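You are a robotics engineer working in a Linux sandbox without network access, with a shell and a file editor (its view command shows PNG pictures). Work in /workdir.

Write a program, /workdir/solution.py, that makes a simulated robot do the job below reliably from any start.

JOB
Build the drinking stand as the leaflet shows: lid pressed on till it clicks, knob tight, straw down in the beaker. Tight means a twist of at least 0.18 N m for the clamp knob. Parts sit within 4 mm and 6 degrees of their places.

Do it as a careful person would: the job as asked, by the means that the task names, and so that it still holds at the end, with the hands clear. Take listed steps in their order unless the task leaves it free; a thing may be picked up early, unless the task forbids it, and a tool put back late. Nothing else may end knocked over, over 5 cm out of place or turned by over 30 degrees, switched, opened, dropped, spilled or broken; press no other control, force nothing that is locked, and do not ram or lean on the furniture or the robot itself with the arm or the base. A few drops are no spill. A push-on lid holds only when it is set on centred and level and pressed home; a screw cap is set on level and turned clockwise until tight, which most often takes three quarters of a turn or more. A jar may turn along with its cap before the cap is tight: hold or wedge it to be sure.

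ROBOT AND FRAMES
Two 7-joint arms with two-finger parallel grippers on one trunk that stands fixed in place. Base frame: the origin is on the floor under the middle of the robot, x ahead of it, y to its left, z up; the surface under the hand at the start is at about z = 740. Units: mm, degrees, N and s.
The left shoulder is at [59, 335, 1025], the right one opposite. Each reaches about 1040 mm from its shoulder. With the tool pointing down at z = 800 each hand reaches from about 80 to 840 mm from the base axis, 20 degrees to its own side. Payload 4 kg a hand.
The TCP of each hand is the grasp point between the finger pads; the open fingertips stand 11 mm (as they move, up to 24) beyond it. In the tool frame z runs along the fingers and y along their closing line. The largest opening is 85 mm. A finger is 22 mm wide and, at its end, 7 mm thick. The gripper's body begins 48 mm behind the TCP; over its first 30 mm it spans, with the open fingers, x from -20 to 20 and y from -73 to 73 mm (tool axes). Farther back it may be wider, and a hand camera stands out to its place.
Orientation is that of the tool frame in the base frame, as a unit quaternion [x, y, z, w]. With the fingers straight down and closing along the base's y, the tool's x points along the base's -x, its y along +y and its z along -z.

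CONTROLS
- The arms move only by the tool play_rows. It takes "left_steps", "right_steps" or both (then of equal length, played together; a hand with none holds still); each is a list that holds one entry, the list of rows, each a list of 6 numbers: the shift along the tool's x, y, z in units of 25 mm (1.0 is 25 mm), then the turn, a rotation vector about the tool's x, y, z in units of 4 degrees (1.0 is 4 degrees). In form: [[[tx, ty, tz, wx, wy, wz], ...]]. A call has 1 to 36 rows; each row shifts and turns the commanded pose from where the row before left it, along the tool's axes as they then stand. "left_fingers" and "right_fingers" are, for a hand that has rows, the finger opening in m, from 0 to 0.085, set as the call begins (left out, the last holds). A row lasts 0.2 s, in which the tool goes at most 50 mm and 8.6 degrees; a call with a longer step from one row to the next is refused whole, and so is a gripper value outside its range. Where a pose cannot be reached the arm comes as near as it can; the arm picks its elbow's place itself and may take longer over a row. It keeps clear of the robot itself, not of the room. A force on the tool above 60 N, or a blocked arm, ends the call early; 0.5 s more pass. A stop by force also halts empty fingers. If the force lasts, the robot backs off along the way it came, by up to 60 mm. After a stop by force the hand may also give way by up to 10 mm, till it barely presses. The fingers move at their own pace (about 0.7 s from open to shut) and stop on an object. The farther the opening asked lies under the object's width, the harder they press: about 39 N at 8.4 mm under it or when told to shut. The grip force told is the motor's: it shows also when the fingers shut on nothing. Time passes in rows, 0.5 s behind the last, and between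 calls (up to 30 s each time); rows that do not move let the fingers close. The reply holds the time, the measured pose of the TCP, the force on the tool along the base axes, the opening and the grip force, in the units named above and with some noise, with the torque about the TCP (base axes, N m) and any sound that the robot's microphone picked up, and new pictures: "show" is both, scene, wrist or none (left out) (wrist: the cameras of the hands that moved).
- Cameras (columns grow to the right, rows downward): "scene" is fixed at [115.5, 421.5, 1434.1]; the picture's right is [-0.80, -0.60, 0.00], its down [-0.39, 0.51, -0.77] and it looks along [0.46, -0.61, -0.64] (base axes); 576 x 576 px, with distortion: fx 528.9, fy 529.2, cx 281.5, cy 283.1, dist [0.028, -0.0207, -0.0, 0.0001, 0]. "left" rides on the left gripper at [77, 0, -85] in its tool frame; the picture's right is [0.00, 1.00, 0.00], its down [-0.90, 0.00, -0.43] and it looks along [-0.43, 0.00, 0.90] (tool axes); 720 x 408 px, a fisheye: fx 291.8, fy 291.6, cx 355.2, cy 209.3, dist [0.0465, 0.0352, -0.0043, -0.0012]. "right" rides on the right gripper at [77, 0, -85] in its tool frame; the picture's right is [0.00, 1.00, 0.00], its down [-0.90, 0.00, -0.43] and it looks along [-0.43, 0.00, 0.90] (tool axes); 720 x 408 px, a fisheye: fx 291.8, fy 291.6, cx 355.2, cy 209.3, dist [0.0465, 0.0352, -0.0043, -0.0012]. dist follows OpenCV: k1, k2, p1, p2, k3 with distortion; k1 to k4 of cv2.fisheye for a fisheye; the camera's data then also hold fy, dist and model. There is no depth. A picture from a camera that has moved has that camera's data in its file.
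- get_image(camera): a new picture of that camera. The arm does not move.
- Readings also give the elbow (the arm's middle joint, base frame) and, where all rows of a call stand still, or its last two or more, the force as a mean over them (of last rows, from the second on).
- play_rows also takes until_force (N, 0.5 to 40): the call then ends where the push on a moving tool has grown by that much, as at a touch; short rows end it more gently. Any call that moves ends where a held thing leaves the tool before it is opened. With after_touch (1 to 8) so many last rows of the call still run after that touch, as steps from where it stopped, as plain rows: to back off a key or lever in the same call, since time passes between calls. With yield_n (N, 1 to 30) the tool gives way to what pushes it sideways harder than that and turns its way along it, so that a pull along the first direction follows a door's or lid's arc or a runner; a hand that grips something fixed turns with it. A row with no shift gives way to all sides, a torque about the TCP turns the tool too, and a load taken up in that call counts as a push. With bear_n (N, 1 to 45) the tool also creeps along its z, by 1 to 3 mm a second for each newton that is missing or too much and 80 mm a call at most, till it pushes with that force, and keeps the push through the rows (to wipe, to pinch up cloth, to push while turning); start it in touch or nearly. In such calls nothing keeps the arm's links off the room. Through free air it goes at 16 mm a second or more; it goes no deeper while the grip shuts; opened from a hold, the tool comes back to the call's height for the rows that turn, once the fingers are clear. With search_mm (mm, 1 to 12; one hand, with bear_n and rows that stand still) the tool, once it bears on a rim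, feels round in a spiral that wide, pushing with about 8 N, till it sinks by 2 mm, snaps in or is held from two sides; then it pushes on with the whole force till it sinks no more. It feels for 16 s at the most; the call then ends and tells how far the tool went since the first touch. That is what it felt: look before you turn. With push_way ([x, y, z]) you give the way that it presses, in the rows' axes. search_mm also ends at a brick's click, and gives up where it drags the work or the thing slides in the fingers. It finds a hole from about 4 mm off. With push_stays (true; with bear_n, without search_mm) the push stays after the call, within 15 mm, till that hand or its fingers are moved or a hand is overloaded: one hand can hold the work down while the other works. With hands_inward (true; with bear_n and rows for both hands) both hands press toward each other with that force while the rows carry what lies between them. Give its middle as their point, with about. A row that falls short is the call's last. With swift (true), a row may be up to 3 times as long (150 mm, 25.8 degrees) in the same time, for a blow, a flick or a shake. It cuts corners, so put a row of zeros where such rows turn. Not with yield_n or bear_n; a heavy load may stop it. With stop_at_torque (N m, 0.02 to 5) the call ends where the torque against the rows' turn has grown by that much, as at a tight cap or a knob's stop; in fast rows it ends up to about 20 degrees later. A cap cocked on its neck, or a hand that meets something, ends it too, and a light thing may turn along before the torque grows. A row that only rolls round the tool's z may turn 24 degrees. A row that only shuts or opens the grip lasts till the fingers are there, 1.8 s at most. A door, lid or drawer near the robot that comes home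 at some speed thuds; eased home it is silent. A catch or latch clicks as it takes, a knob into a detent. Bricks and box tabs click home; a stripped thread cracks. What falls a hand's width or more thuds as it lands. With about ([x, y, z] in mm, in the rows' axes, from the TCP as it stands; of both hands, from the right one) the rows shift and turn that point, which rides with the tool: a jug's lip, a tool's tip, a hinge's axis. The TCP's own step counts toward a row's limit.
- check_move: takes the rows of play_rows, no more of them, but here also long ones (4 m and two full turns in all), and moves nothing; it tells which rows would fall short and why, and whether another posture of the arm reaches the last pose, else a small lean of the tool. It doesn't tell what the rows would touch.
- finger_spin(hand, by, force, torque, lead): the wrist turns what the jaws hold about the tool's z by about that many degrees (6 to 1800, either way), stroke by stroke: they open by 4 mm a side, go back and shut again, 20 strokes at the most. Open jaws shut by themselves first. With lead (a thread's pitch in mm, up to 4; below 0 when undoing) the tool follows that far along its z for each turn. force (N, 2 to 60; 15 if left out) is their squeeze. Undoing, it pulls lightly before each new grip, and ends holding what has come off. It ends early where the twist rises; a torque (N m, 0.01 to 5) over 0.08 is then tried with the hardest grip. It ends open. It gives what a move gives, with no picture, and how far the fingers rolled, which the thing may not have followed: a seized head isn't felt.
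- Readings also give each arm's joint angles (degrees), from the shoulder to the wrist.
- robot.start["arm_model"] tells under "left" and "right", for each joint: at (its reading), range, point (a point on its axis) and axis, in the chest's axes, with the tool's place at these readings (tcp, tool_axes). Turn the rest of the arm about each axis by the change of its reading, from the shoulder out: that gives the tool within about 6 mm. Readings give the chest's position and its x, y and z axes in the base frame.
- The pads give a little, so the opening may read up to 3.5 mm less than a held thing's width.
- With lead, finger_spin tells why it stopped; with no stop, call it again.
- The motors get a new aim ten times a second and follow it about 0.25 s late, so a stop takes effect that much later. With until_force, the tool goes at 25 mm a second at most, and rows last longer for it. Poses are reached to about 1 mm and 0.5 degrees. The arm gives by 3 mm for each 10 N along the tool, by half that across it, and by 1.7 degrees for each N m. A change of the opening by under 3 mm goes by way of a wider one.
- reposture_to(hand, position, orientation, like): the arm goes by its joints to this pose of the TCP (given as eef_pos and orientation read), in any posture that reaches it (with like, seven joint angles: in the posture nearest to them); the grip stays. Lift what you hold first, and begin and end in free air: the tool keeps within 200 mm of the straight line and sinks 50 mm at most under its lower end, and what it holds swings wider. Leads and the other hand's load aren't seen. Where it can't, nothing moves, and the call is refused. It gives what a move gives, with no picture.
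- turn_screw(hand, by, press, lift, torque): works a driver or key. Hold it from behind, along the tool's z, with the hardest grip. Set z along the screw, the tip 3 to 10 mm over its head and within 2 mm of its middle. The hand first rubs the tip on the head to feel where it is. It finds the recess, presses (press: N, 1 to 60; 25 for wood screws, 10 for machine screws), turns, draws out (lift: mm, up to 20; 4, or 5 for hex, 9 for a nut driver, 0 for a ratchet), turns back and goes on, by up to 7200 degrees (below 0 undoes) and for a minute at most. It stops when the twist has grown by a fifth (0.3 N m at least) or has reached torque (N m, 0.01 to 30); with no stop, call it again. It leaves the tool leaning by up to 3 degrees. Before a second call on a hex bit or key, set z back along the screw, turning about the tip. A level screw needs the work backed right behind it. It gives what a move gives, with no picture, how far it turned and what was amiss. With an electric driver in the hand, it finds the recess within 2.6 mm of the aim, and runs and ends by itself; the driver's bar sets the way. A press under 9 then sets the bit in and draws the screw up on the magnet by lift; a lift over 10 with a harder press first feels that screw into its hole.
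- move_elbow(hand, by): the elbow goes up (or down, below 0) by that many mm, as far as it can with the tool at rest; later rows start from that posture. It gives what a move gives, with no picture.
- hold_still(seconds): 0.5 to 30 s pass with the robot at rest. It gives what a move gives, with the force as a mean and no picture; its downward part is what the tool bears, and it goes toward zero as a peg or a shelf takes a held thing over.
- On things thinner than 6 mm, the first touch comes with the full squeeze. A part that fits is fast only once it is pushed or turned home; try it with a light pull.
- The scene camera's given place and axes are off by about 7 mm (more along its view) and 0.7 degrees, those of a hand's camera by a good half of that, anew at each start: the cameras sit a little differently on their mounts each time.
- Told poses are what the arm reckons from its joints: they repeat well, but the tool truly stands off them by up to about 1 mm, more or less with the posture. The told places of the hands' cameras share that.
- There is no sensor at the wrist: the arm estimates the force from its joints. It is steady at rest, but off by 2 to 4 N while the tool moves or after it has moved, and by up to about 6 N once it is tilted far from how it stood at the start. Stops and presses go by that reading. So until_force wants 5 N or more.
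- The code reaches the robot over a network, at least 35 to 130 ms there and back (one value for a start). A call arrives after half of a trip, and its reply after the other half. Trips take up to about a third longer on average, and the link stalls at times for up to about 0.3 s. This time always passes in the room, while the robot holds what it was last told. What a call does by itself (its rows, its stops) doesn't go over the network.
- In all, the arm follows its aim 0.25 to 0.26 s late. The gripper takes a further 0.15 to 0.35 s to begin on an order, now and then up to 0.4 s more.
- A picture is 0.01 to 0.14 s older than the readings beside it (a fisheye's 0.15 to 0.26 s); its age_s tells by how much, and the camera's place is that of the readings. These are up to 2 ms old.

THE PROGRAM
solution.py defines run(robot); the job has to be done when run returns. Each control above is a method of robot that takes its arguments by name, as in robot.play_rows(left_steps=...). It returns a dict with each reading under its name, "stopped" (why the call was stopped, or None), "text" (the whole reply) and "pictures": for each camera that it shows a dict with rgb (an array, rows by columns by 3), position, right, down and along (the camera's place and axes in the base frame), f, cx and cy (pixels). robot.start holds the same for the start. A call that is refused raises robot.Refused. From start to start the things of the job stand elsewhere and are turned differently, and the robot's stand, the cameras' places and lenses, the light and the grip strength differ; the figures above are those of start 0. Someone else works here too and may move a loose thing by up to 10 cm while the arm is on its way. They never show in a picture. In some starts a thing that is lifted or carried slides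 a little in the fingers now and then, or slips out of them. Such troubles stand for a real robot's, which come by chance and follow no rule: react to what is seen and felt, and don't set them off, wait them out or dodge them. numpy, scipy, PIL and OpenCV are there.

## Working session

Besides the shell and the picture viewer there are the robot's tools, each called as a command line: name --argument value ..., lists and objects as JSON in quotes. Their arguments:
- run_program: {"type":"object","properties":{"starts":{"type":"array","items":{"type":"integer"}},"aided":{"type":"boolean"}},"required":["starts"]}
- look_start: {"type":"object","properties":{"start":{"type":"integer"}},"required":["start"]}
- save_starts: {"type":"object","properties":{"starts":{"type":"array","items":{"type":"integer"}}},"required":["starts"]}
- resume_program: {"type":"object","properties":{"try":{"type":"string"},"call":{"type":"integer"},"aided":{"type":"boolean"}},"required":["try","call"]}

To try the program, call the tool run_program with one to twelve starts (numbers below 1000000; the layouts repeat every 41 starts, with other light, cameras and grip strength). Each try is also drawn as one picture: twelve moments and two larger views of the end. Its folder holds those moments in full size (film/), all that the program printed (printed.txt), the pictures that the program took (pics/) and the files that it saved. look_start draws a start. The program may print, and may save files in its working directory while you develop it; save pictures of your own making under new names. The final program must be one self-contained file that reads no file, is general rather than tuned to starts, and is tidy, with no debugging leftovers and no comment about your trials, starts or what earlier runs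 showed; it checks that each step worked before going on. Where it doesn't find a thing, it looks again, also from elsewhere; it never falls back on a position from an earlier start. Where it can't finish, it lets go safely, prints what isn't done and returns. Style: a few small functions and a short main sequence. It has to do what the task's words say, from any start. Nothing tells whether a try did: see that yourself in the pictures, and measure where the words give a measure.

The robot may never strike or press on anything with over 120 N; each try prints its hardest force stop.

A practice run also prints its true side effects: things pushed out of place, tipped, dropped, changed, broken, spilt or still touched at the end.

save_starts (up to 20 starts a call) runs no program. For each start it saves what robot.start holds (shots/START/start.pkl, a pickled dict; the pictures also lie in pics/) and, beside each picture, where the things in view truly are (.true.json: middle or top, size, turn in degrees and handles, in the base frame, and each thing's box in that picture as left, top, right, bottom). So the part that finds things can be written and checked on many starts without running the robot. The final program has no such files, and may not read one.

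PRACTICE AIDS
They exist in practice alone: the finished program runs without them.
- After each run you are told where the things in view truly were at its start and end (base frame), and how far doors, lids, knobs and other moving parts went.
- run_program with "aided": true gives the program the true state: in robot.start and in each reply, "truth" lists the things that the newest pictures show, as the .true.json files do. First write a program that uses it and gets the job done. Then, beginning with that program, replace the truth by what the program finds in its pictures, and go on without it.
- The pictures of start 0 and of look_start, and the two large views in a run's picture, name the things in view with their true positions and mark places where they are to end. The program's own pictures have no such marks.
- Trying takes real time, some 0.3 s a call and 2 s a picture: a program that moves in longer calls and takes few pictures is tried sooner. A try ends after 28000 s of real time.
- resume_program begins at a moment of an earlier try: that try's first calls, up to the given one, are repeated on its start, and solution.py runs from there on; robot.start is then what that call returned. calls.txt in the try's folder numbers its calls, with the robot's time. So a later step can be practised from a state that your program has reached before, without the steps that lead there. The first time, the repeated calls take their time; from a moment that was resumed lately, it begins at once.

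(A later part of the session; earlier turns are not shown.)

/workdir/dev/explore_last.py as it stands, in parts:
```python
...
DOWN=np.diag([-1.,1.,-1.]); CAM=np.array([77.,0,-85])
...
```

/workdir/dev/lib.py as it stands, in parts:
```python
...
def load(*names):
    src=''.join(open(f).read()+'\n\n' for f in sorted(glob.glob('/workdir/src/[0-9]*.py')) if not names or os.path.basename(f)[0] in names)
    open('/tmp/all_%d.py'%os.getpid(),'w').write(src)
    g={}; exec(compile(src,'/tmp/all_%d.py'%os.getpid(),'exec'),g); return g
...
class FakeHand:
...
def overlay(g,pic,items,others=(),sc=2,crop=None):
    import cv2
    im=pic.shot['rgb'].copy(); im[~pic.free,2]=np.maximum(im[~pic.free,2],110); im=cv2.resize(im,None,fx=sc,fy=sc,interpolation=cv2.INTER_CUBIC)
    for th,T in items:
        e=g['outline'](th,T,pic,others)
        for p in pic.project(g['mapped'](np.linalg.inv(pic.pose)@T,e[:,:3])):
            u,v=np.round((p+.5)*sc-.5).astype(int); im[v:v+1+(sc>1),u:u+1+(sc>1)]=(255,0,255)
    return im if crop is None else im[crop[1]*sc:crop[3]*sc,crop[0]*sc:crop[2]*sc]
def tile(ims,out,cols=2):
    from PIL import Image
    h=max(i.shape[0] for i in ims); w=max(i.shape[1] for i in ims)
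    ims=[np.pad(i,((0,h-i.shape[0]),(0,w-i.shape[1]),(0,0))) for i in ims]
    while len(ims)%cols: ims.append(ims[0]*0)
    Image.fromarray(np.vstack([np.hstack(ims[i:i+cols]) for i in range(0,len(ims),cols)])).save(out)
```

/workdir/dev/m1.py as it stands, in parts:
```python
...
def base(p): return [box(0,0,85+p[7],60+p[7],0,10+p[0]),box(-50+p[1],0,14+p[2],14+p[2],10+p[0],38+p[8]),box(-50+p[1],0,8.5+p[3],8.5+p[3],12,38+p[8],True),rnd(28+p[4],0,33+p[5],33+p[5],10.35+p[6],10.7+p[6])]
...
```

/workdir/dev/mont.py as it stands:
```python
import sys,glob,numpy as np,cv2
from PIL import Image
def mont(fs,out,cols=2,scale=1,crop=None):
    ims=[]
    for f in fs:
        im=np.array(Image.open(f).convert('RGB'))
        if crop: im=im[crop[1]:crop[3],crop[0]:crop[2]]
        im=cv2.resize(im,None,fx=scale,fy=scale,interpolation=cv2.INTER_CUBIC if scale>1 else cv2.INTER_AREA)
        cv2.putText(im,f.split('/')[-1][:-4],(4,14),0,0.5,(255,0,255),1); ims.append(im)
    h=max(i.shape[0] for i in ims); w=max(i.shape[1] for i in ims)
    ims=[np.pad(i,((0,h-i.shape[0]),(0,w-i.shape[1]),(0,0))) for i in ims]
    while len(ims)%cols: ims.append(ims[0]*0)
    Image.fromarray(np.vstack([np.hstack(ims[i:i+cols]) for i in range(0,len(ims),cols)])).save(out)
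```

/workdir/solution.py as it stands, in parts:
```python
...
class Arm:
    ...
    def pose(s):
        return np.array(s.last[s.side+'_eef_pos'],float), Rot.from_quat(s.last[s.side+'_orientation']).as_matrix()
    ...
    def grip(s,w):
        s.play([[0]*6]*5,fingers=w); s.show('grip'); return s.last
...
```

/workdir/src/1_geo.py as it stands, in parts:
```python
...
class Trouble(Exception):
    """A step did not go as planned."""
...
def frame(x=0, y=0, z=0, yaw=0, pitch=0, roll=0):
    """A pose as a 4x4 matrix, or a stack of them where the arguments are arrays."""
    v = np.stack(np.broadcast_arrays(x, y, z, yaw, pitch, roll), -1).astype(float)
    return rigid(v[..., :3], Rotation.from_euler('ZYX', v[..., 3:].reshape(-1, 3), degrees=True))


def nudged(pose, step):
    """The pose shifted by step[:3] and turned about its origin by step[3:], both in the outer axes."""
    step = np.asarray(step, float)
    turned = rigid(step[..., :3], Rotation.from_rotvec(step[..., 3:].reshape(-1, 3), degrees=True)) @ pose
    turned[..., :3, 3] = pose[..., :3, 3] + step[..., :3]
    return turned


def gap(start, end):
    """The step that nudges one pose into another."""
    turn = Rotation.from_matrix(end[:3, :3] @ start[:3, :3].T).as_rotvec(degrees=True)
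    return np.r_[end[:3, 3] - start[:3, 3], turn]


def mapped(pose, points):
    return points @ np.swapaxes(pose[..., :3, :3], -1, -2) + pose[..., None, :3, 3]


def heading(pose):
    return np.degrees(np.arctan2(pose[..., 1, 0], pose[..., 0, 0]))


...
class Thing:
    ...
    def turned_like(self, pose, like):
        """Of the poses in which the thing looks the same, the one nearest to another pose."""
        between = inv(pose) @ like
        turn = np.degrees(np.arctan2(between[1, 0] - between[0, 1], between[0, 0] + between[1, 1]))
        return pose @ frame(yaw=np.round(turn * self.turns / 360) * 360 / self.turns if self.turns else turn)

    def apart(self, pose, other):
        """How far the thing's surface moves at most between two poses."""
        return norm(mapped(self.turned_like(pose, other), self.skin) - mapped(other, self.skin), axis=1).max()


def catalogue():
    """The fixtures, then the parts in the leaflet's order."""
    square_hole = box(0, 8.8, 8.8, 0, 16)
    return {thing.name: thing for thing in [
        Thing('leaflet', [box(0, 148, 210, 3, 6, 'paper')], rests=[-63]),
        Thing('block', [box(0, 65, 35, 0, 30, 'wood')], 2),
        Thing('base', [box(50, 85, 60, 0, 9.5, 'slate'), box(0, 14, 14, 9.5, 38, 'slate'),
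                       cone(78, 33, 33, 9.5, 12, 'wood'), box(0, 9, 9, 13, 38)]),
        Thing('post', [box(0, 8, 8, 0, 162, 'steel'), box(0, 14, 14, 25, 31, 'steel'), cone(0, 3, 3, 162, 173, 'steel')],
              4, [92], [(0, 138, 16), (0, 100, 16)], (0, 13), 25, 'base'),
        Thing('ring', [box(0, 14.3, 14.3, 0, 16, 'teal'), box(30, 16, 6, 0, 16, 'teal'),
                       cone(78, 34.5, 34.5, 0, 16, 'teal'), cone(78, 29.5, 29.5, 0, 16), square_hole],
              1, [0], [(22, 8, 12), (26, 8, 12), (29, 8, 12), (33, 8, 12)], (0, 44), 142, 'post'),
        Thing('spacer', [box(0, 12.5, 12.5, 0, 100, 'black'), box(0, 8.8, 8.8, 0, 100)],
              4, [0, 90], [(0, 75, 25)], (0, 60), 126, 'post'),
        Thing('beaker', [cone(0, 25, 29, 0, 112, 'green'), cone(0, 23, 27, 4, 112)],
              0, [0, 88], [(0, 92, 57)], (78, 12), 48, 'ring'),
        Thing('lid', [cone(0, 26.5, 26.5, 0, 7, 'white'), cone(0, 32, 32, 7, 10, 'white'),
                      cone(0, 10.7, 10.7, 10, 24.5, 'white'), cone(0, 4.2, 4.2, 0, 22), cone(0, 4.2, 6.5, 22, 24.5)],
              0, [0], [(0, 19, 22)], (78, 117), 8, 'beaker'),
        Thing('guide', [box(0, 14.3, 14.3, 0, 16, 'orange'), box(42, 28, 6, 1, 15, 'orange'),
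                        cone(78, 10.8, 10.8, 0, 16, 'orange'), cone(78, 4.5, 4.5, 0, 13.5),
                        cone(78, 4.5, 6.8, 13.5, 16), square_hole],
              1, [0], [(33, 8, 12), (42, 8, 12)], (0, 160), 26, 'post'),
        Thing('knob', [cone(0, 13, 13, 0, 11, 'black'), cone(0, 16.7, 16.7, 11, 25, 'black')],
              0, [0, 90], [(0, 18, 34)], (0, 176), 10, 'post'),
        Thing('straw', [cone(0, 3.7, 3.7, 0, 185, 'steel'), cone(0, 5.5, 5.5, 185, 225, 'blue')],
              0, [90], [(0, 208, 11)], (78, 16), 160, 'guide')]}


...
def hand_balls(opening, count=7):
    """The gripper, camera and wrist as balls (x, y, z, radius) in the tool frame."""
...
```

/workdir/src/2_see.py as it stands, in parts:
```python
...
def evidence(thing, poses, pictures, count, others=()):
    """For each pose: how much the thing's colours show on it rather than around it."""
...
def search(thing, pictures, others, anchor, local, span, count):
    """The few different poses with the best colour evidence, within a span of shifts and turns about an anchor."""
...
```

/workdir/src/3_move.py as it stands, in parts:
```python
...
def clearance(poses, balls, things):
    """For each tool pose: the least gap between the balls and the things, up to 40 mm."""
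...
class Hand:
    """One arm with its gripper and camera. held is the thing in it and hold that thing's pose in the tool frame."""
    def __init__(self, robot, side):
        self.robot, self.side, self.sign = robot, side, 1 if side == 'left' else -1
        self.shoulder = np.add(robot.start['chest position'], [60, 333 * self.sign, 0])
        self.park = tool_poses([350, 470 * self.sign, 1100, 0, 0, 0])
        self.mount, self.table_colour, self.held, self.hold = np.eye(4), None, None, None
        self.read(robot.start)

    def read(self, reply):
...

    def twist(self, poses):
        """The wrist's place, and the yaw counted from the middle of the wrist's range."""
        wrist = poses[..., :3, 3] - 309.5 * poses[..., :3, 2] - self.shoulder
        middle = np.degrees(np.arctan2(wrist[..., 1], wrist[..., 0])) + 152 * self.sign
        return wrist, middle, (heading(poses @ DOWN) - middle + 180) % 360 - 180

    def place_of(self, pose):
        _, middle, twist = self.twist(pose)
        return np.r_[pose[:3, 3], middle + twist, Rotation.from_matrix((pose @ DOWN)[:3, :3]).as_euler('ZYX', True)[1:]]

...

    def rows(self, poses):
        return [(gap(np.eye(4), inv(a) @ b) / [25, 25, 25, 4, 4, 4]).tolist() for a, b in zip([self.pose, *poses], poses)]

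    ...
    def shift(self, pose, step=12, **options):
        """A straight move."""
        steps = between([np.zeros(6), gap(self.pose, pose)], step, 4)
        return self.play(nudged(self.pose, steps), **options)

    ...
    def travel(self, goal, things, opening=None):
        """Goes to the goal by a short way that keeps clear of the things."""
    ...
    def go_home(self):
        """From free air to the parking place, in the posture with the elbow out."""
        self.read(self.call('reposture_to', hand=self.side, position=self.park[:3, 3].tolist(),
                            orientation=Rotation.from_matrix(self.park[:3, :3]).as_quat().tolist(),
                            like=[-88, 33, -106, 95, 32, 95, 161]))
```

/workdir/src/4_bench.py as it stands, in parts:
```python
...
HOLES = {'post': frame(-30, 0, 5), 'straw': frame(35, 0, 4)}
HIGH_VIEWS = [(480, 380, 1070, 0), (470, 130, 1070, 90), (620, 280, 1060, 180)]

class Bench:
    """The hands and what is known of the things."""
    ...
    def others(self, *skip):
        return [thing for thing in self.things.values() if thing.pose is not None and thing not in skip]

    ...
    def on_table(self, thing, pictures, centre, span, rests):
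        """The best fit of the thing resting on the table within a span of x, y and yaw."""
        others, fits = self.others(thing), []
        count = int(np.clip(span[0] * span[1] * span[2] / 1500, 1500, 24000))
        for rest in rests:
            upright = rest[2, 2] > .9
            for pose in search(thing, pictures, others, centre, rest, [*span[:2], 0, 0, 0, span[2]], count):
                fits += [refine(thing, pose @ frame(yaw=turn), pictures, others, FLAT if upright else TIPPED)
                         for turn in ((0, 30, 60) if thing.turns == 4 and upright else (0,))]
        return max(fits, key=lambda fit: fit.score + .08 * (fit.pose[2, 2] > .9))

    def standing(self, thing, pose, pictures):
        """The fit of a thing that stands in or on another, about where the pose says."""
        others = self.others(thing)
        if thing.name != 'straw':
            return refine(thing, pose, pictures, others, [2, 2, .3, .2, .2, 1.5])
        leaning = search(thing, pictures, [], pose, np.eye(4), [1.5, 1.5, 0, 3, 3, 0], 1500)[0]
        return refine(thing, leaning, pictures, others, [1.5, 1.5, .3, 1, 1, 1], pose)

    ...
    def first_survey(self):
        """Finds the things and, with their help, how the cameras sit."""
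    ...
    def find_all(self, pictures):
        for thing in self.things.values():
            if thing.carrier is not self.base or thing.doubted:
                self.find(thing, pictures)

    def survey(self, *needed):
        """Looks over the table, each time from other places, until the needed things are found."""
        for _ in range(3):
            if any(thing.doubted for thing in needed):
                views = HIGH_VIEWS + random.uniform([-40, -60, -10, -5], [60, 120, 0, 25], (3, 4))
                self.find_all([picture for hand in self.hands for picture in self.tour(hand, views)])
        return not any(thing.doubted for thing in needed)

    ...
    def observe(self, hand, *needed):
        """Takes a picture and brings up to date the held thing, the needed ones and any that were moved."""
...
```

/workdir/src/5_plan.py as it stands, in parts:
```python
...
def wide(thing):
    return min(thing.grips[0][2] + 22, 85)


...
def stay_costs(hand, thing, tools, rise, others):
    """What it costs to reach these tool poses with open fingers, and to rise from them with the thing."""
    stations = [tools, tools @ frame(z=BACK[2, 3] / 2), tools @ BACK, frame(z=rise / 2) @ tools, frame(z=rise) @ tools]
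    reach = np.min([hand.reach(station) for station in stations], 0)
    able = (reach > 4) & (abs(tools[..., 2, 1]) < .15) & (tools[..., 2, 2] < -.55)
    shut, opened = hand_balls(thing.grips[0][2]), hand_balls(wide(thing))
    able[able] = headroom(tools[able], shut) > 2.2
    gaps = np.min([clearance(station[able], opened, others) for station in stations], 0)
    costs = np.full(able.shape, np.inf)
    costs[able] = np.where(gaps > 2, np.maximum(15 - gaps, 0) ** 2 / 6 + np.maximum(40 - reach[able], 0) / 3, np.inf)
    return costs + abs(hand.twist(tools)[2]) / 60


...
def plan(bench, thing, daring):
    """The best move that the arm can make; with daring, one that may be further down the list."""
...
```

```bash
cd /workdir && sed -i 's/\[(22, 8, 12), (26, 8, 12), (29, 8, 12), (33, 8, 12)\]/[(22, 9, 12), (26, 9, 12), (29, 9, 12), (33, 9, 12)]/; s/\[(33, 8, 12), (42, 8, 12)\]/[(33, 9, 12), (42, 9, 12)]/; s/\[(0, 19, 22)\]/[(0, 19.5, 22)]/; s/\[(0, 18, 34)\]/[(0, 24, 34)]/' src/1_geo.py
cat > src/6_act.py <<'E'
# ---------------------------------------------------------------- building

TOUCH = 7
TAPS = [(0, 0)] + [(r * np.cos(t + r), r * np.sin(t + r)) for r in (1.4, 2.8) for t in np.arange(6) * 5 * np.pi / 3]


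def pick(bench, hand, thing, grasp):
    """Grips a thing and lifts it, looking before the approach and again before the fingers shut."""
    bench.travel(hand, thing.pose @ grasp @ BACK, wide(thing))
    for stage in (BACK, np.eye(4)):
        before = thing.pose
        bench.observe(hand, thing, thing.carrier)
        if thing.apart(before, thing.pose) > 12:
            raise Trouble(f'the {thing.name} has moved')
        hand.shift(thing.pose @ grasp @ stage)
        if stage is BACK and hand.shift(thing.pose @ grasp, until_force=TOUCH):
            raise Trouble(f'the hand met something at the {thing.name}')
    astray = gap(np.eye(4), inv(thing.pose @ grasp) @ hand.pose) * [1, 0, 1, 0, 1, 0]
    hand.grip(0)
    if not -6 < hand.opening - thing.grips[0][2] < 3:
        raise Trouble(f'the fingers missed the {thing.name}')
    hand.held, hand.hold, thing.carrier = thing, inv(grasp @ nudged(np.eye(4), astray)), None
    hand.shift(frame(z=50) @ hand.pose)


def line_up(bench, move, offset):
    """Brings the held thing over its place by sight and returns its pose there."""
    hand, thing = move.hand, move.hand.held
    for _ in range(4):
        bench.observe(hand, move.onto, move.onto and move.onto.carrier)
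        goal = move.goal if move.onto is None else move.onto.pose @ move.goal
        goal = frame(*offset) @ thing.turned_like(goal, thing.pose)
        hover = frame(z=move.entry + HOVER) @ goal
        error = thing.apart(thing.pose, hover)
        if error > 15:
            bench.travel(hand, hover @ inv(hand.hold))
        else:
            hand.shift(hover @ inv(hand.hold))
        if error < 4:
            return goal
    raise Trouble(f'the {thing.name} does not come to rest over its place')


def lower(hand, goal, entry):
    """Lowers the held thing until it touches and returns how far it then is above its goal."""
    def height():
        return (hand.pose @ hand.hold)[2, 3] - goal[2, 3]
    for force in (TOUCH, 2 * TOUCH):
        if not hand.shift(frame(z=-height() - 8) @ hand.pose, until_force=force):
            raise Trouble(f'nothing is under the {hand.held.name}')
        if not 4 < height() < entry - 20:
            break
    return height()


def press(hand):
    """Presses the lid down, a little at a time, and returns whether it clicked."""
    rest = hand.force[2]
    for _ in range(12):
        if 'snap' in hand.text or hand.force[2] - rest > 32:
            break
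        hand.shift(frame(z=-2) @ hand.pose, 1)
    return 'snap' in hand.text


def tighten(hand):
    """Screws the knob down and returns whether the twist rose to well over what counts as tight."""
    hand.held = None
    for _ in range(4):
        hand.read(hand.call('finger_spin', hand=hand.side, by=1080, force=15, torque=.35, lead=1.0))
        if hand.stopped:
            break
    return 'torque' in (hand.stopped or '')


def put(bench, move):
    """Sets the held thing in its place, feeling around for the way in where it does not go at once."""
    hand, thing = move.hand, move.hand.held
    goal = move.goal if move.onto is None else move.onto.pose @ move.goal
    bench.travel(hand, frame(z=move.entry + HOVER) @ goal @ inv(hand.hold))
    special = thing.name if move.onto else None
    for offset in TAPS:
        goal = line_up(bench, move, offset)
        above = hand.pose
        height = lower(hand, goal, move.entry)
        if press(hand) if special == 'lid' else height < (8 if special == 'knob' else 4):
            break
        hand.shift(above)
    else:
        raise Trouble(f'the {thing.name} does not go in')
    thing.pose, thing.carrier = goal, move.onto and move.onto.carrier or move.onto
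    done = tighten(hand) if special == 'knob' else True
    let_go(hand, wide(thing))
    return done


def let_go(hand, opening):
    hand.held = None
    hand.grip(max(opening, hand.opening))
    hand.shift(hand.pose @ BACK)


def seated(bench, thing, pictures):
    """Whether the pictures show the part at its place on the stand."""
    onto = bench.things[thing.onto]
    place = onto.pose @ inv(onto.seat) @ thing.seat
    fit = bench.standing(thing, place, pictures)
    if fit.support > .35:
        thing.pose = thing.turned_like(fit.pose, place)
    return fit.support > .35


def transfer(bench, thing, daring):
    """Moves a part once: onto the stand, or to a spot from where it can get there."""
    move = plan(bench, thing, daring)
    start, carrier = thing.pose, thing.carrier
    pick(bench, move.hand, thing, move.grasp)
    try:
        done = put(bench, move)
    except Trouble:
        if move.hand.held:
            move.hand.shift(frame(z=max(0, move.entry + HOVER - 30)) @ move.hand.pose)
            put(bench, move._replace(onto=None, goal=start, entry=30))
            thing.carrier = carrier
        raise
    picture = bench.observe(move.hand, thing.carrier or thing)
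    if not done or move.onto and not seated(bench, thing, [picture]):
        thing.carrier, thing.doubted = None, True
        raise Trouble(f'the {thing.name} is not in its place')


def recover(bench):
    """Gets the hands out from among the things after a step went wrong."""
    for hand in bench.hands:
        if clearance(hand.pose, hand_balls(hand.opening), bench.others()) < 25 or hand.opening < 5:
            let_go(hand, 35)


def assemble(bench, thing):
    """Works on one part until it is on the stand, and returns whether it got there."""
    for attempt in range(10):
        try:
            if not bench.survey(thing, bench.base, bench.block):
                break
            if thing.carrier is not bench.base:
                transfer(bench, thing, 4 * attempt)
        except Trouble as trouble:
            print(f'Trying again: {trouble}.')
            recover(bench)
        if thing.carrier is bench.base:
            return True
    return False


def run(robot):
    bench = Bench(robot)
    for hand in bench.hands:
        hand.shift(frame(z=max(0, 1080 - hand.pose[2, 3])) @ hand.pose, 30)
        hand.go_home()
    bench.first_survey()
    bench.survey(*bench.things.values())
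    for part in bench.things.values():
        if part.onto and not assemble(bench, part):
            print(f'Not done: the {part.name} and the steps after it.')
            break
    for hand in bench.hands:
        bench.travel(hand, hand.park, 85)
E
cat > dev/wrap.py <<'E'


# ======================= development logging
import pickle, traceback, time as _time, builtins as _b
np.set_printoptions(suppress=True, linewidth=250, precision=1)
_LOG = open('log.txt', 'w'); _S = dict(n=0, truth={}, pics=[], robot=None)
def log(*a): _b.print(f'[{_S["n"]}]', *a, file=_LOG, flush=True)
def print(*a): _b.print(f'[{_S["n"]}]', *a); log('PRINT', *a)
_NAMES = {'stand base':'base','parts block':'block','square post':'post','steel straw':'straw','beaker ring':'ring','spacer tube':'spacer','straw guide':'guide','clamp knob':'knob','slim beaker':'beaker','beaker lid':'lid'}
def _err(thing, pose):
    t = _S['truth'].get(thing.name)
    if t is None or pose is None: return ''
    e = mapped(pose, thing.middle)[0] - t['centre']; m = 360 / (thing.turns or 1)
    return f' ERR {e}' + (f' yaw {(heading(pose) - t["yaw"] + m / 2) % m - m / 2:.1f}' if thing.turns else '') + (f' tilt{t["tilt"]}' if t['tilt'] else '')
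_call = Hand.call
def call(self, control, **k):
    _S['n'] += 1; r = _call(self, control, **k)
    if control == 'get_image': _S['truth'] = {_NAMES.get(t['name']): t for t in r.get('truth') or []}
    extra = [l for l in r['text'].split('\n') if not l.startswith(('left_', 'right_', 'chest', 'clock', 'left joints', 'right joints'))]
    if control == 'check_move':
        if 'short' in r['text']: log('check', r['text'][:200])
    elif control != 'get_image' and (r.get('stopped') or extra or control not in ('play_rows', 'hold_still')):
        log(control, self.side, np.array(r[self.side + '_eef_pos']), 'op', r[self.side + '_opening'], 'F', r[self.side + '_wrist_force'], (r.get('stopped') or '')[:50], str(extra)[:200])
    return r
Hand.call = call
_look = Hand.look
def look(self):
    p = _look(self); b = _S['bench']
    _S['pics'].append(dict(n=_S['n'], side=self.side, shot={k: v for k, v in p.shot.items() if k != 'rgb'}, pose=self.pose, opening=self.opening, mount=self.mount, colour=self.table_colour,
        held=self.held and self.held.name, hold=self.hold, truth=_S['truth'], things={t.name: (t.pose, t.carrier and t.carrier.name) for t in b.things.values()}))
    return p
Hand.look = look
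def _wrap(owner, name, after):
    f = owner[name] if isinstance(owner, dict) else getattr(owner, name)
    def g(*a, **k):
        r = f(*a, **k); after(r, *a, **k); return r
    owner.__setitem__(name, g) if isinstance(owner, dict) else setattr(owner, name, g)
_refine = refine
def refine(thing, *a, **k):
    f = _refine(thing, *a, **k); _S.setdefault('fits', {}).setdefault(thing.name, []).append(f); return f
def _fits(thing):
    F = _S.get('fits', {}).pop(thing.name, []); return ' '.join(f'{f.score:.2f}/{f.support:.2f}' for f in F[:5]) + (f' n{F[0].seen}' if F else '')
_wrap(Bench, '__init__', lambda r, b, robot: _S.update(bench=b))
_wrap(globals(), 'calibrate', lambda r, h, p, *a: (_S.pop('fits', 0), log('mount', h.side, len(p), np.array2string(gap(np.eye(4), h.mount), precision=2))))
_wrap(Bench, 'find', lambda r, b, t, p: log('find', t.name, 'DOUBT' * t.doubted, t.carrier and t.carrier.name, None if t.pose is None else t.pose[:3, 3], None if t.pose is None else t.pose[:3, 2], _fits(t)))
def _observed(r, b, hand, *needed):
    _S['pics'][-1]['after'] = {t.name: t.pose for t in b.things.values()}
    for t in [hand.held, *needed]:
        if t: log('  see', t.name, 'held' * (t is hand.held), _fits(t), _err(t, t.pose), f'slid {t.apart(t.pose, hand.pose @ _S["pics"][-1]["hold"]):.1f}' if t is hand.held else '')
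    for t in b.others(hand.held, *needed):
        old = _S['pics'][-1]['things'][t.name][0]
        if old is not None and t.carrier is None and t.apart(old, t.pose) > 6: log('  MOVED', t.name, round(t.apart(old, t.pose)), _fits(t), _err(t, t.pose))
    _S.pop('fits', 0)
_wrap(Bench, 'observe', _observed)
_wrap(globals(), 'plan', lambda m, b, t, d: log('PLAN', t.name, m.hand.side, 'cost', round(m.cost), 'onto', m.onto and m.onto.name, 'take', m.hand.place_of(t.pose @ m.grasp), 'put', m.hand.place_of((m.goal if m.onto is None else m.onto.pose @ m.goal) @ m.grasp)))
_wrap(globals(), 'lower', lambda h, hand, goal, e: (log('lower', hand.held.name, f'{h:.1f}'), _S.setdefault('sum', []).append(f'{hand.held.name[:2]}{h:.1f}')))
_wrap(globals(), 'seated', lambda ok, b, t, p: log('seated', t.name, ok, _fits(t), _err(t, t.pose), 'rel', gap(t.seat, t.turned_like(inv(b.base.pose) @ t.pose, t.seat))))
_run = run
def run(robot):
    t0 = _time.process_time()
    try: _run(robot)
    except Exception: print(traceback.format_exc()[-900:])
    finally:
        _b.print(' '.join(_S.get('sum', [])), f'| cpu {_time.process_time() - t0:.0f}')
        pickle.dump(_S['pics'], open('pics.pkl', 'wb'))
E
cat > build.sh <<'E'
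#!/bin/bash
cd /workdir; python3 - "$1" <<'P'
import glob,sys
s='\n\n'.join(open(f).read() for f in sorted(glob.glob('src/[0-9]*.py')))
if sys.argv[1]!='final': s+=open('dev/wrap.py').read()
compile(s,'solution.py','exec'); open('solution.py','w').write(s); print(s.count('\n'),'lines')
P
E
chmod +x build.sh; ./build.sh
```

```text
1066 lines
```

run_program --starts '[3]' --aided true

```text
start 3: the program ran to its end; ended at 40 s after 30 calls; force stops 0; side effects: none; picture: runs/015_start3/film.png
truly, at the start (base frame, mm): square post middle [518.0, -320.0, 831.0], turned -67.0 degrees; beaker ring middle [369.0, 9.0, 748.0], turned -127.0 degrees; spacer tube middle [470.0, 57.0, 790.0], turned -108.0 degrees; slim beaker middle [331.0, 142.0, 796.0], turned -114.0 degrees; straw guide middle [363.0, -159.0, 748.0], turned 21.0 degrees; steel straw middle [544.0, -383.0, 857.0], turned -67.0 degrees; beaker lid middle [601.0, 102.0, 752.0], turned -92.0 degrees; clamp knob middle [384.0, -592.0, 752.0], turned 67.0 degrees; parts block middle [530.0, -347.0, 755.0], turned -67.0 degrees; stand base middle [510.0, -140.0, 759.0], turned -90.0 degrees; leaflet middle [783.0, -191.0, 873.0], turned -89.0 degrees
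truly, at the end (base frame, mm): square post middle [518.0, -320.0, 831.0], turned -67.0 degrees; beaker ring middle [369.0, 9.0, 748.0], turned -127.0 degrees; spacer tube middle [470.0, 57.0, 790.0], turned -108.0 degrees; slim beaker middle [331.0, 142.0, 796.0], turned -114.0 degrees; straw guide middle [363.0, -159.0, 748.0], turned 21.0 degrees; steel straw middle [544.0, -383.0, 857.0], turned -67.0 degrees; beaker lid middle [601.0, 102.0, 752.0], turned -92.0 degrees; clamp knob middle [384.0, -592.0, 752.0], turned 67.0 degrees; leaflet middle [783.0, -191.0, 873.0], turned -89.0 degrees; parts block middle [530.0, -347.0, 755.0], turned -67.0 degrees; stand base middle [510.0, -140.0, 759.0], turned -90.0 degrees; tomato pizza slice middle [420.0, 720.0, 763.0], turned -87.0 degrees; serving board middle [470.0, 720.0, 746.0], turned -90.0 degrees
[30]  try: _run(robot)
         ~~~~^^^^^^^
  File "solution.py", line 994, in run
    bench.first_survey()
    ~~~~~~~~~~~~~~~~~~^^
  File "solution.py", line 684, in first_survey
    self.find_all(sum(tours.values(), []))
    ~~~~~~~~~~~~~^^^^^^^^^^^^^^^^^^^^^^^^^
  File "solution.py", line 693, in find_all
    self.find(thing, pictures)
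    ~~~~~~~~~^^^^^^^^^^^^^^^^^
  File "solution.py", line 1037, in g
    r = f(*a, **k); after(r, *a, **k); return r
                    ~~~~~^^^^^^^^^^^^
  File "solution.py", line 1046, in <lambda>
    _wrap(Bench, 'find', lambda r, b, t, p: log('find', t.name, 'DOUBT' * t.doubted, t.carrier and t.carrier.name, None if t.pose is None else t.pose[:3, 3], None if t.pose is None else t.pose[:3, 2], _fits(t)))
                                                                ~~~~~~~~^~~~~~~~~~~
TypeError: can't multiply sequence by non-int of type 'numpy.bool'

 | cpu 7
```

```bash
cd /workdir && sed -i "s/'DOUBT' \* t.doubted/'DOUBT' * int(t.doubted)/" dev/wrap.py && ./build.sh && wc -l src/*.py | tail -7 && cat runs/015_start3/log.txt
```

```text
1066 lines
  225 src/1_geo.py
  197 src/2_see.py
  152 src/3_move.py
  164 src/4_bench.py
   86 src/5_plan.py
  167 src/6_act.py
  991 total
[2] reposture_to left [ 349.7  470.4 1099.7] op 85.3 F [-0.5, -0.6, -0.6]  []
[4] reposture_to right [ 350.1 -470.2 1099.7] op 85.3 F [0.5, 0.7, -0.1]  []
[30] mount left 3 [ 0.87  1.7   7.18  0.26  0.05 -0.21]
[30] mount right 3 [ 0.71  6.28  1.26 -0.25 -0.24 -0.25]
[30] PRINT  try: _run(robot)
         ~~~~^^^^^^^
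  File "solution.py", line 994, in run
    bench.first_survey()
    ~~~~~~~~~~~~~~~~~~^^
  File "solution.py", line 684, in first_survey
    self.find_all(sum(tours.values(), []))
    ~~~~~~~~~~~~~^^^^^^^^^^^^^^^^^^^^^^^^^
  File "solution.py", line 693, in find_all
    self.find(thing, pictures)
    ~~~~~~~~~^^^^^^^^^^^^^^^^^
  File "solution.py", line 1037, in g
    r = f(*a, **k); after(r, *a, **k); return r
                    ~~~~~^^^^^^^^^^^^
  File "solution.py", line 1046, in <lambda>
    _wrap(Bench, 'find', lambda r, b, t, p: log('find', t.name, 'DOUBT' * t.doubted, t.carrier and t.carrier.name, None if t.pose is None else t.pose[:3, 3], None if t.pose is None else t.pose[:3, 2], _fits(t)))
                                                                ~~~~~~~~^~~~~~~~~~~
TypeError: can't multiply sequence by non-int of type 'numpy.bool'
```

run_program --starts '[3]' --aided true

```text
start 3: the program ran to its end; ended at 93 s after 57 calls; force stops 0; side effects: none; picture: runs/016_start3/film.png
truly, at the start (base frame, mm): square post middle [518.0, -320.0, 831.0], turned -67.0 degrees; beaker ring middle [369.0, 9.0, 748.0], turned -127.0 degrees; spacer tube middle [470.0, 57.0, 790.0], turned -108.0 degrees; slim beaker middle [331.0, 142.0, 796.0], turned -114.0 degrees; straw guide middle [363.0, -159.0, 748.0], turned 21.0 degrees; steel straw middle [544.0, -383.0, 857.0], turned -67.0 degrees; beaker lid middle [601.0, 102.0, 752.0], turned -92.0 degrees; clamp knob middle [384.0, -592.0, 752.0], turned 67.0 degrees; parts block middle [530.0, -347.0, 755.0], turned -67.0 degrees; stand base middle [510.0, -140.0, 759.0], turned -90.0 degrees; leaflet middle [783.0, -191.0, 873.0], turned -89.0 degrees
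truly, at the end (base frame, mm): square post middle [518.0, -320.0, 831.0], turned -67.0 degrees; beaker ring middle [369.0, 9.0, 748.0], turned -127.0 degrees; spacer tube middle [470.0, 57.0, 790.0], turned -108.0 degrees; slim beaker middle [331.0, 142.0, 796.0], turned -114.0 degrees; straw guide middle [363.0, -159.0, 748.0], turned 21.0 degrees; steel straw middle [544.0, -383.0, 857.0], turned -67.0 degrees; beaker lid middle [601.0, 102.0, 752.0], turned -92.0 degrees; clamp knob middle [384.0, -592.0, 752.0], turned 67.0 degrees; stand base middle [510.0, -140.0, 759.0], turned -90.0 degrees; parts block middle [530.0, -347.0, 755.0], turned -67.0 degrees
[57] Traceback (most recent call last):
  File "solution.py", line 1062, in run
    try: _run(robot)
         ~~~~^^^^^^^
  File "solution.py", line 995, in run
    bench.survey(*bench.things.values())
    ~~~~~~~~~~~~^^^^^^^^^^^^^^^^^^^^^^^^
  File "solution.py", line 700, in survey
    self.find_all([picture for hand in self.hands for picture in self.tour(hand, views)])
                                                                 ~~~~~~~~~^^^^^^^^^^^^^
  File "solution.py", line 660, in tour
    self.travel(hand, pose, 85)
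    ~~~~~~~~~~~^^^^^^^^^^^^^^^^
  File "solution.py", line 603, in travel
    hand.travel(goal, self.others(hand.held), opening)
    ~~~~~~~~~~~^^^^^^^^^^^^^^^^^^^^^^^^^^^^^^^^^^^^^^^
  File "solution.py", line 572, in travel
    raise Trouble(f'no free way for the {self.side} arm')
<run_path>.Trouble: no free way for the left arm

 | cpu 20
```

```bash
cd /workdir && grep -v "^ \|Traceback" runs/016_start3/log.txt | cut -c1-200 | head -40; python3 - <<'E'
import sys,glob; sys.path.insert(0,'dev')
from mont import mont
fs=[f for f in sorted(glob.glob('runs/016_start3/pics/*.png')) if '/000_' not in f]
mont(fs,'/tmp/m.png',3,.66)
E
```

```text
[2] reposture_to left [ 350.1  469.9 1100.1] op 85.3 F [-0.9, -0.6, -0.7]  []
[4] reposture_to right [ 350.1 -469.9 1099.9] op 85.3 F [0.9, 0.6, 0.4]  []
[30] mount left 3 [ 0.95  1.59  6.29  0.25  0.07 -0.29]
[30] mount right 3 [ 0.35  6.37  1.99 -0.25 -0.18 -0.35]
[30] find leaflet DOUBT None None None 0.63/0.19 0.75/0.20 0.73/0.27 n210
[30] find block  None [ 530.6 -348.   739.7] [-0.  0.  1.] 1.35/0.74 n1052
[30] find base  None [509.4 -90.5 739.7] [ 0. -0.  1.] 1.21/0.70 1.20/0.69 n2356
[30] find post  block [ 518.7 -320.3  744.4] [ 0. -0.  1.] 0.32/0.26 0.40/0.20 1.17/0.73 n995
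[30] find ring  None [397.9  48.2 739.6] [-0. -0.  1.] 1.36/0.65 0.86/0.42 0.79/0.38 n1732
[30] find spacer  None [468.3  58.1 740. ] [0. 0. 1.] 1.19/0.52 1.01/0.38 1.02/0.41 0.77/0.31 0.69/0.27 n1119
[30] find beaker  None [329.4 142.7 740.1] [-0.  0.  1.] 1.22/0.60 0.74/0.33 0.65/0.24 n890
[30] find lid  None [600.1 102.  740.1] [-0.  0.  1.] 1.34/0.68 n1031
[30] find guide  None [ 328.1 -172.9  739.7] [-0. -0.  1.] 1.32/0.68 0.87/0.40 n1280
[30] find knob  None [ 384.9 -593.1  739.9] [-0.  0.  1.] 1.28/0.59 0.99/0.38 1.09/0.43 1.03/0.36 n352
[30] find straw  block [ 544.1 -380.3  743.7] [ 0. -0.  1.] 0.47/0.23 1.05/0.65 n254
[42] mount right 6 [ 0.63  6.39  2.05 -0.23 -0.23 -0.28]
[56] mount left 6 [ 0.57  1.72  6.91  0.26  0.04 -0.14]
[57] check left hand would fall short: row 2 (row 2: joint 1, 7 at its end (1 is at the shoulder); short by 108.0 mm and 2.0 degrees; another posture of the arm reaches the last pose)
<run_path>.Trouble: no free way for the left arm
```

View /tmp/m.png

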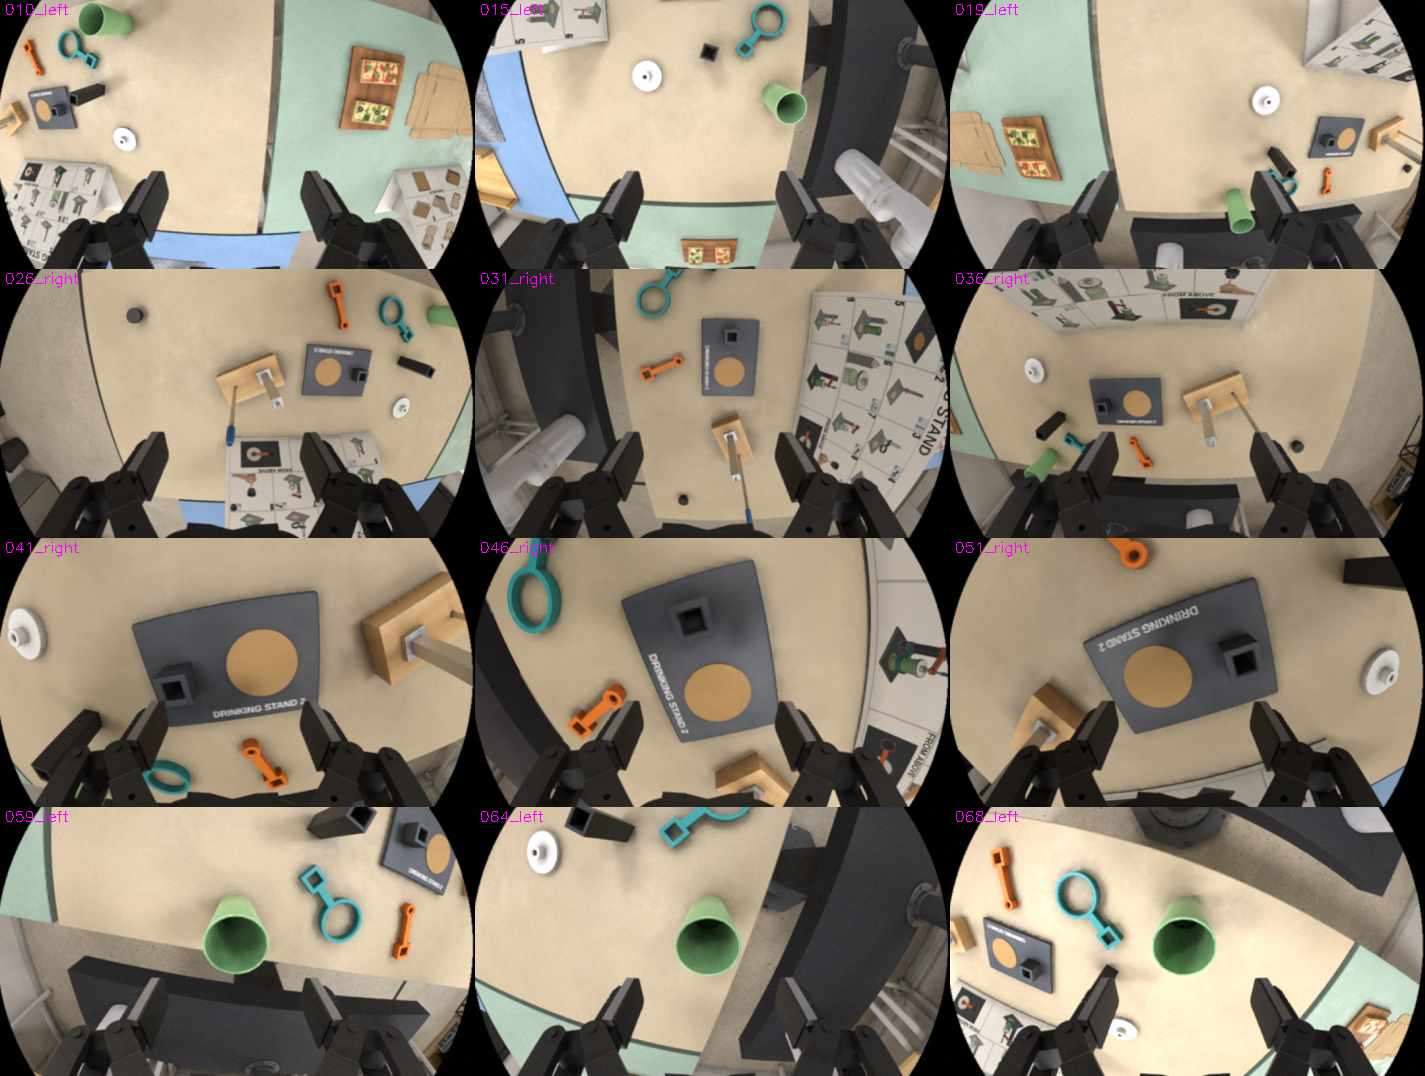

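```bash
cd /workdir && tail -4 runs/016_start3/calls.txt | cut -c1-200; cat >> dev/lib.py <<'E'
def replay(g,run,ns=None):
    """Pictures of a run, rebuilt: list of (record, Picture)."""
    from PIL import Image
    R=pickle.load(open(f'/workdir/runs/{run}/pics.pkl','rb')); fs=[f for f in sorted(glob.glob(f'/workdir/runs/{run}/pics/*.png')) if '/000_' not in f]; out=[]
    for r,f in zip(R,fs):
        if ns is not None and r['n'] not in ns: continue
        h=FakeHand(); h.pose,h.opening,h.mount,h.table_colour,h.side=r['pose'],r['opening'],r['mount'],r['colour'],r['side']
        r['file']=f; out.append((r,g['Picture'](dict(r['shot'],rgb=np.array(Image.open(f).convert('RGB'))),h)))
    return out
E
cat > /tmp/b.py <<'E'
import sys; sys.path.insert(0,'dev')
from lib import *
g=load('1','2'); globals().update(g)
R=replay(g,'016_start3'); P=[p for r,p in R[:6]]; th=catalogue()['leaflet']
for p in P: p.hand.mount=R[-1][1].hand.mount if p.hand.side=='left' else R[6][1].hand.mount
T=frame(760,-193,870,0,-63); f=refine(th,T,P,[],[10,10,3,2,2,5]); print(f.score,f.support,f.pose[:3,3],evidence(th,f.pose,P,200))
for k in range(4):
    print([(float(evidence(th,p,P,200).round(2)),int(norm(gap(p,f.pose)[:3])),round(float(refine(th,p,P,[],[6,6,2,4,4,6]).score),2)) for p in search(th,P,[],frame(850,0,TABLE),th.rests[0],[200,400,0,0,0,30],1600)])
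tile([overlay(g,p,[(th,f.pose)],sc=1) for p in (P[0],P[3],P[4],P[5])],'/tmp/m.png')
print(R[-1][0]['pose'])
E
python3 /tmp/b.py
```

```text
54 89.5 s play_rows
55 90.6 s hold_still
56 90.7 s get_image
57 92.6 s check_move
1.1092873573818054 0.45017653047278205 [ 767.71 -190.17  865.82] 0.6591108269090233
[(0.52, 309, 0.73), (0.53, 263, 0.69), (0.49, 82, 0.69)]
[(0.65, 7, 0.91), (0.5, 307, 0.73), (0.41, 210, 0.63)]
[(0.68, 7, 1.1), (0.53, 314, 0.73), (0.5, 77, 0.7)]
[(0.7, 12, 1.12), (0.53, 309, 0.73), (0.45, 183, 0.65)]
[[ -0.94  -0.34   0.   329.5 ]
 [ -0.34   0.94  -0.   143.3 ]
 [ -0.    -0.    -1.   920.3 ]
 [  0.     0.     0.     1.  ]]
```

```bash
cd /workdir && python3 - <<'E'
import re
s=open('src/4_bench.py').read()
s=s.replace("count = int(np.clip(span[0] * span[1] * span[2] / 1500, 1500, 24000))","count = int(np.clip(60 * span[0], 1500, 24000))")
s=s.replace("HIGH_VIEWS = [(480, 380, 1070, 0), (470, 130, 1070, 90), (620, 280, 1060, 180)]","HIGH_VIEWS = [(480, 360, 1070, 15), (470, 130, 1070, 95), (620, 280, 1060, 185)]")
s=s.replace("""        self.find_all(sum(tours.values(), []))
""","""        self.find_all(sum(tours.values(), []))
        self.survey(*self.things.values())
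""")
open('src/4_bench.py','w').write(s)
s=open('src/6_act.py').read()
s=s.replace("    bench.survey(*bench.things.values())\n","")
open('src/6_act.py','w').write(s)
s=open('src/3_move.py').read()
s=s.replace("[350, 470 * self.sign, 1100, 0, 0, 0]","[350, 470 * self.sign, 1100, 60 * self.sign, 0, 0]").replace("32, 95, 161]","32, 95, 101]")
a=s.index("    def twist("); b=s.index("    def rows(")
s=s[:a]+'''    def posture(self, poses):
        """The wrist's place from the shoulder, the forearm's angle to that line, and the yaw in the middle of the range."""
        wrist = poses[..., :3, 3] - 309.5 * poses[..., :3, 2] - self.shoulder
        length = np.clip(norm(wrist, axis=-1), 110, 735)
        forearm = np.degrees(np.arccos((length ** 2 - 78225) / (628.8 * length)))
        return wrist, forearm, np.degrees(np.arctan2(wrist[..., 1], wrist[..., 0])) + (180 - .55 * forearm) * self.sign

    def twist(self, poses):
        return (heading(poses @ DOWN) - self.posture(poses)[2] + 180) % 360 - 180

    def place_of(self, pose):
        lean = Rotation.from_matrix((pose @ DOWN)[:3, :3]).as_euler('ZYX', degrees=True)[1:]
        return np.r_[pose[:3, 3], self.posture(pose)[2] + self.twist(pose), lean]

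    def reach(self, poses):
        """Roughly how many mm each pose lies within the arm's reach, on its own side of the other arm."""
        wrist, forearm, _ = self.posture(poses)
        length = norm(wrist, axis=-1)
        bend = np.degrees(np.arccos(np.clip((wrist * poses[..., :3, 2]).sum(-1) / length, -1, 1))) - .8 * forearm
        return np.min([724 - length, length - 280, 4 * (108 - bend), 3 * (160 - abs(self.twist(poses))),
                       wrist[..., 0] - 110, poses[..., 1, 3] * self.sign + 300], 0)

'''+s[b:]
open('src/3_move.py','w').write(s)
s=open('src/5_plan.py').read()
s=s.replace("abs(hand.twist(tools)[2])","abs(hand.twist(tools))")
open('src/5_plan.py','w').write(s)
s=open('dev/wrap.py').read()
s=s.replace("    extra = [l","    if control == 'hold_still': _S['joints'] = r[self.side + '_joint angles']; log('  at', self.side, self.place_of(self.pose).round(), 'J', np.round(_S['joints']), 'tw', round(float(self.twist(self.pose))))\n    extra = [l")
open('dev/wrap.py','w').write(s)
E
./build.sh
```

```text
1070 lines
```

run_program --starts '[3]' --aided true

```text
start 3: the program ran to its end; ended at 921 s after 492 calls; force stops 0; side effects: none; picture: runs/017_start3/film.png
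truly, at the start (base frame, mm): square post middle [518.0, -320.0, 831.0], turned -67.0 degrees; beaker ring middle [369.0, 9.0, 748.0], turned -127.0 degrees; spacer tube middle [470.0, 57.0, 790.0], turned -108.0 degrees; slim beaker middle [331.0, 142.0, 796.0], turned -114.0 degrees; straw guide middle [363.0, -159.0, 748.0], turned 21.0 degrees; steel straw middle [544.0, -383.0, 857.0], turned -67.0 degrees; beaker lid middle [601.0, 102.0, 752.0], turned -92.0 degrees; clamp knob middle [384.0, -592.0, 752.0], turned 67.0 degrees; parts block middle [530.0, -347.0, 755.0], turned -67.0 degrees; stand base middle [510.0, -140.0, 759.0], turned -90.0 degrees; leaflet middle [783.0, -191.0, 873.0], turned -89.0 degrees
truly, at the end (base frame, mm): square post middle [510.0, -90.0, 839.0], turned -90.0 degrees; beaker ring middle [510.0, -139.0, 792.0], turned -89.0 degrees; spacer tube middle [510.0, -90.0, 850.0], turned -90.0 degrees; slim beaker middle [509.0, -168.0, 808.0], turned -147.0 degrees; straw guide middle [510.0, -127.0, 908.0], turned -90.0 degrees; steel straw middle [509.0, -169.0, 869.0], turned -28.0 degrees; beaker lid middle [509.0, -168.0, 870.0], turned -75.0 degrees; clamp knob middle [510.0, -90.0, 928.0], turned 83.0 degrees; parts block middle [530.0, -347.0, 755.0], turned -67.0 degrees; tomato pizza slice middle [420.0, 720.0, 763.0], turned -87.0 degrees
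[107] Trying again: the base is not where it was.
[184] Trying again: the base is not where it was.
[189] Trying again: no free way for the left arm.
[240] Trying again: the base is not where it was.
[273] Trying again: no free way for the left arm.
[274] Trying again: no free way for the left arm.
po-0.1 ri1.4 ri0.5 sp-0.3 sp-0.3 sp-1.9 be1.3 li4.9 gu14.3 gu16.1 gu1.4 kn4.6 st1.7 | cpu 85
```

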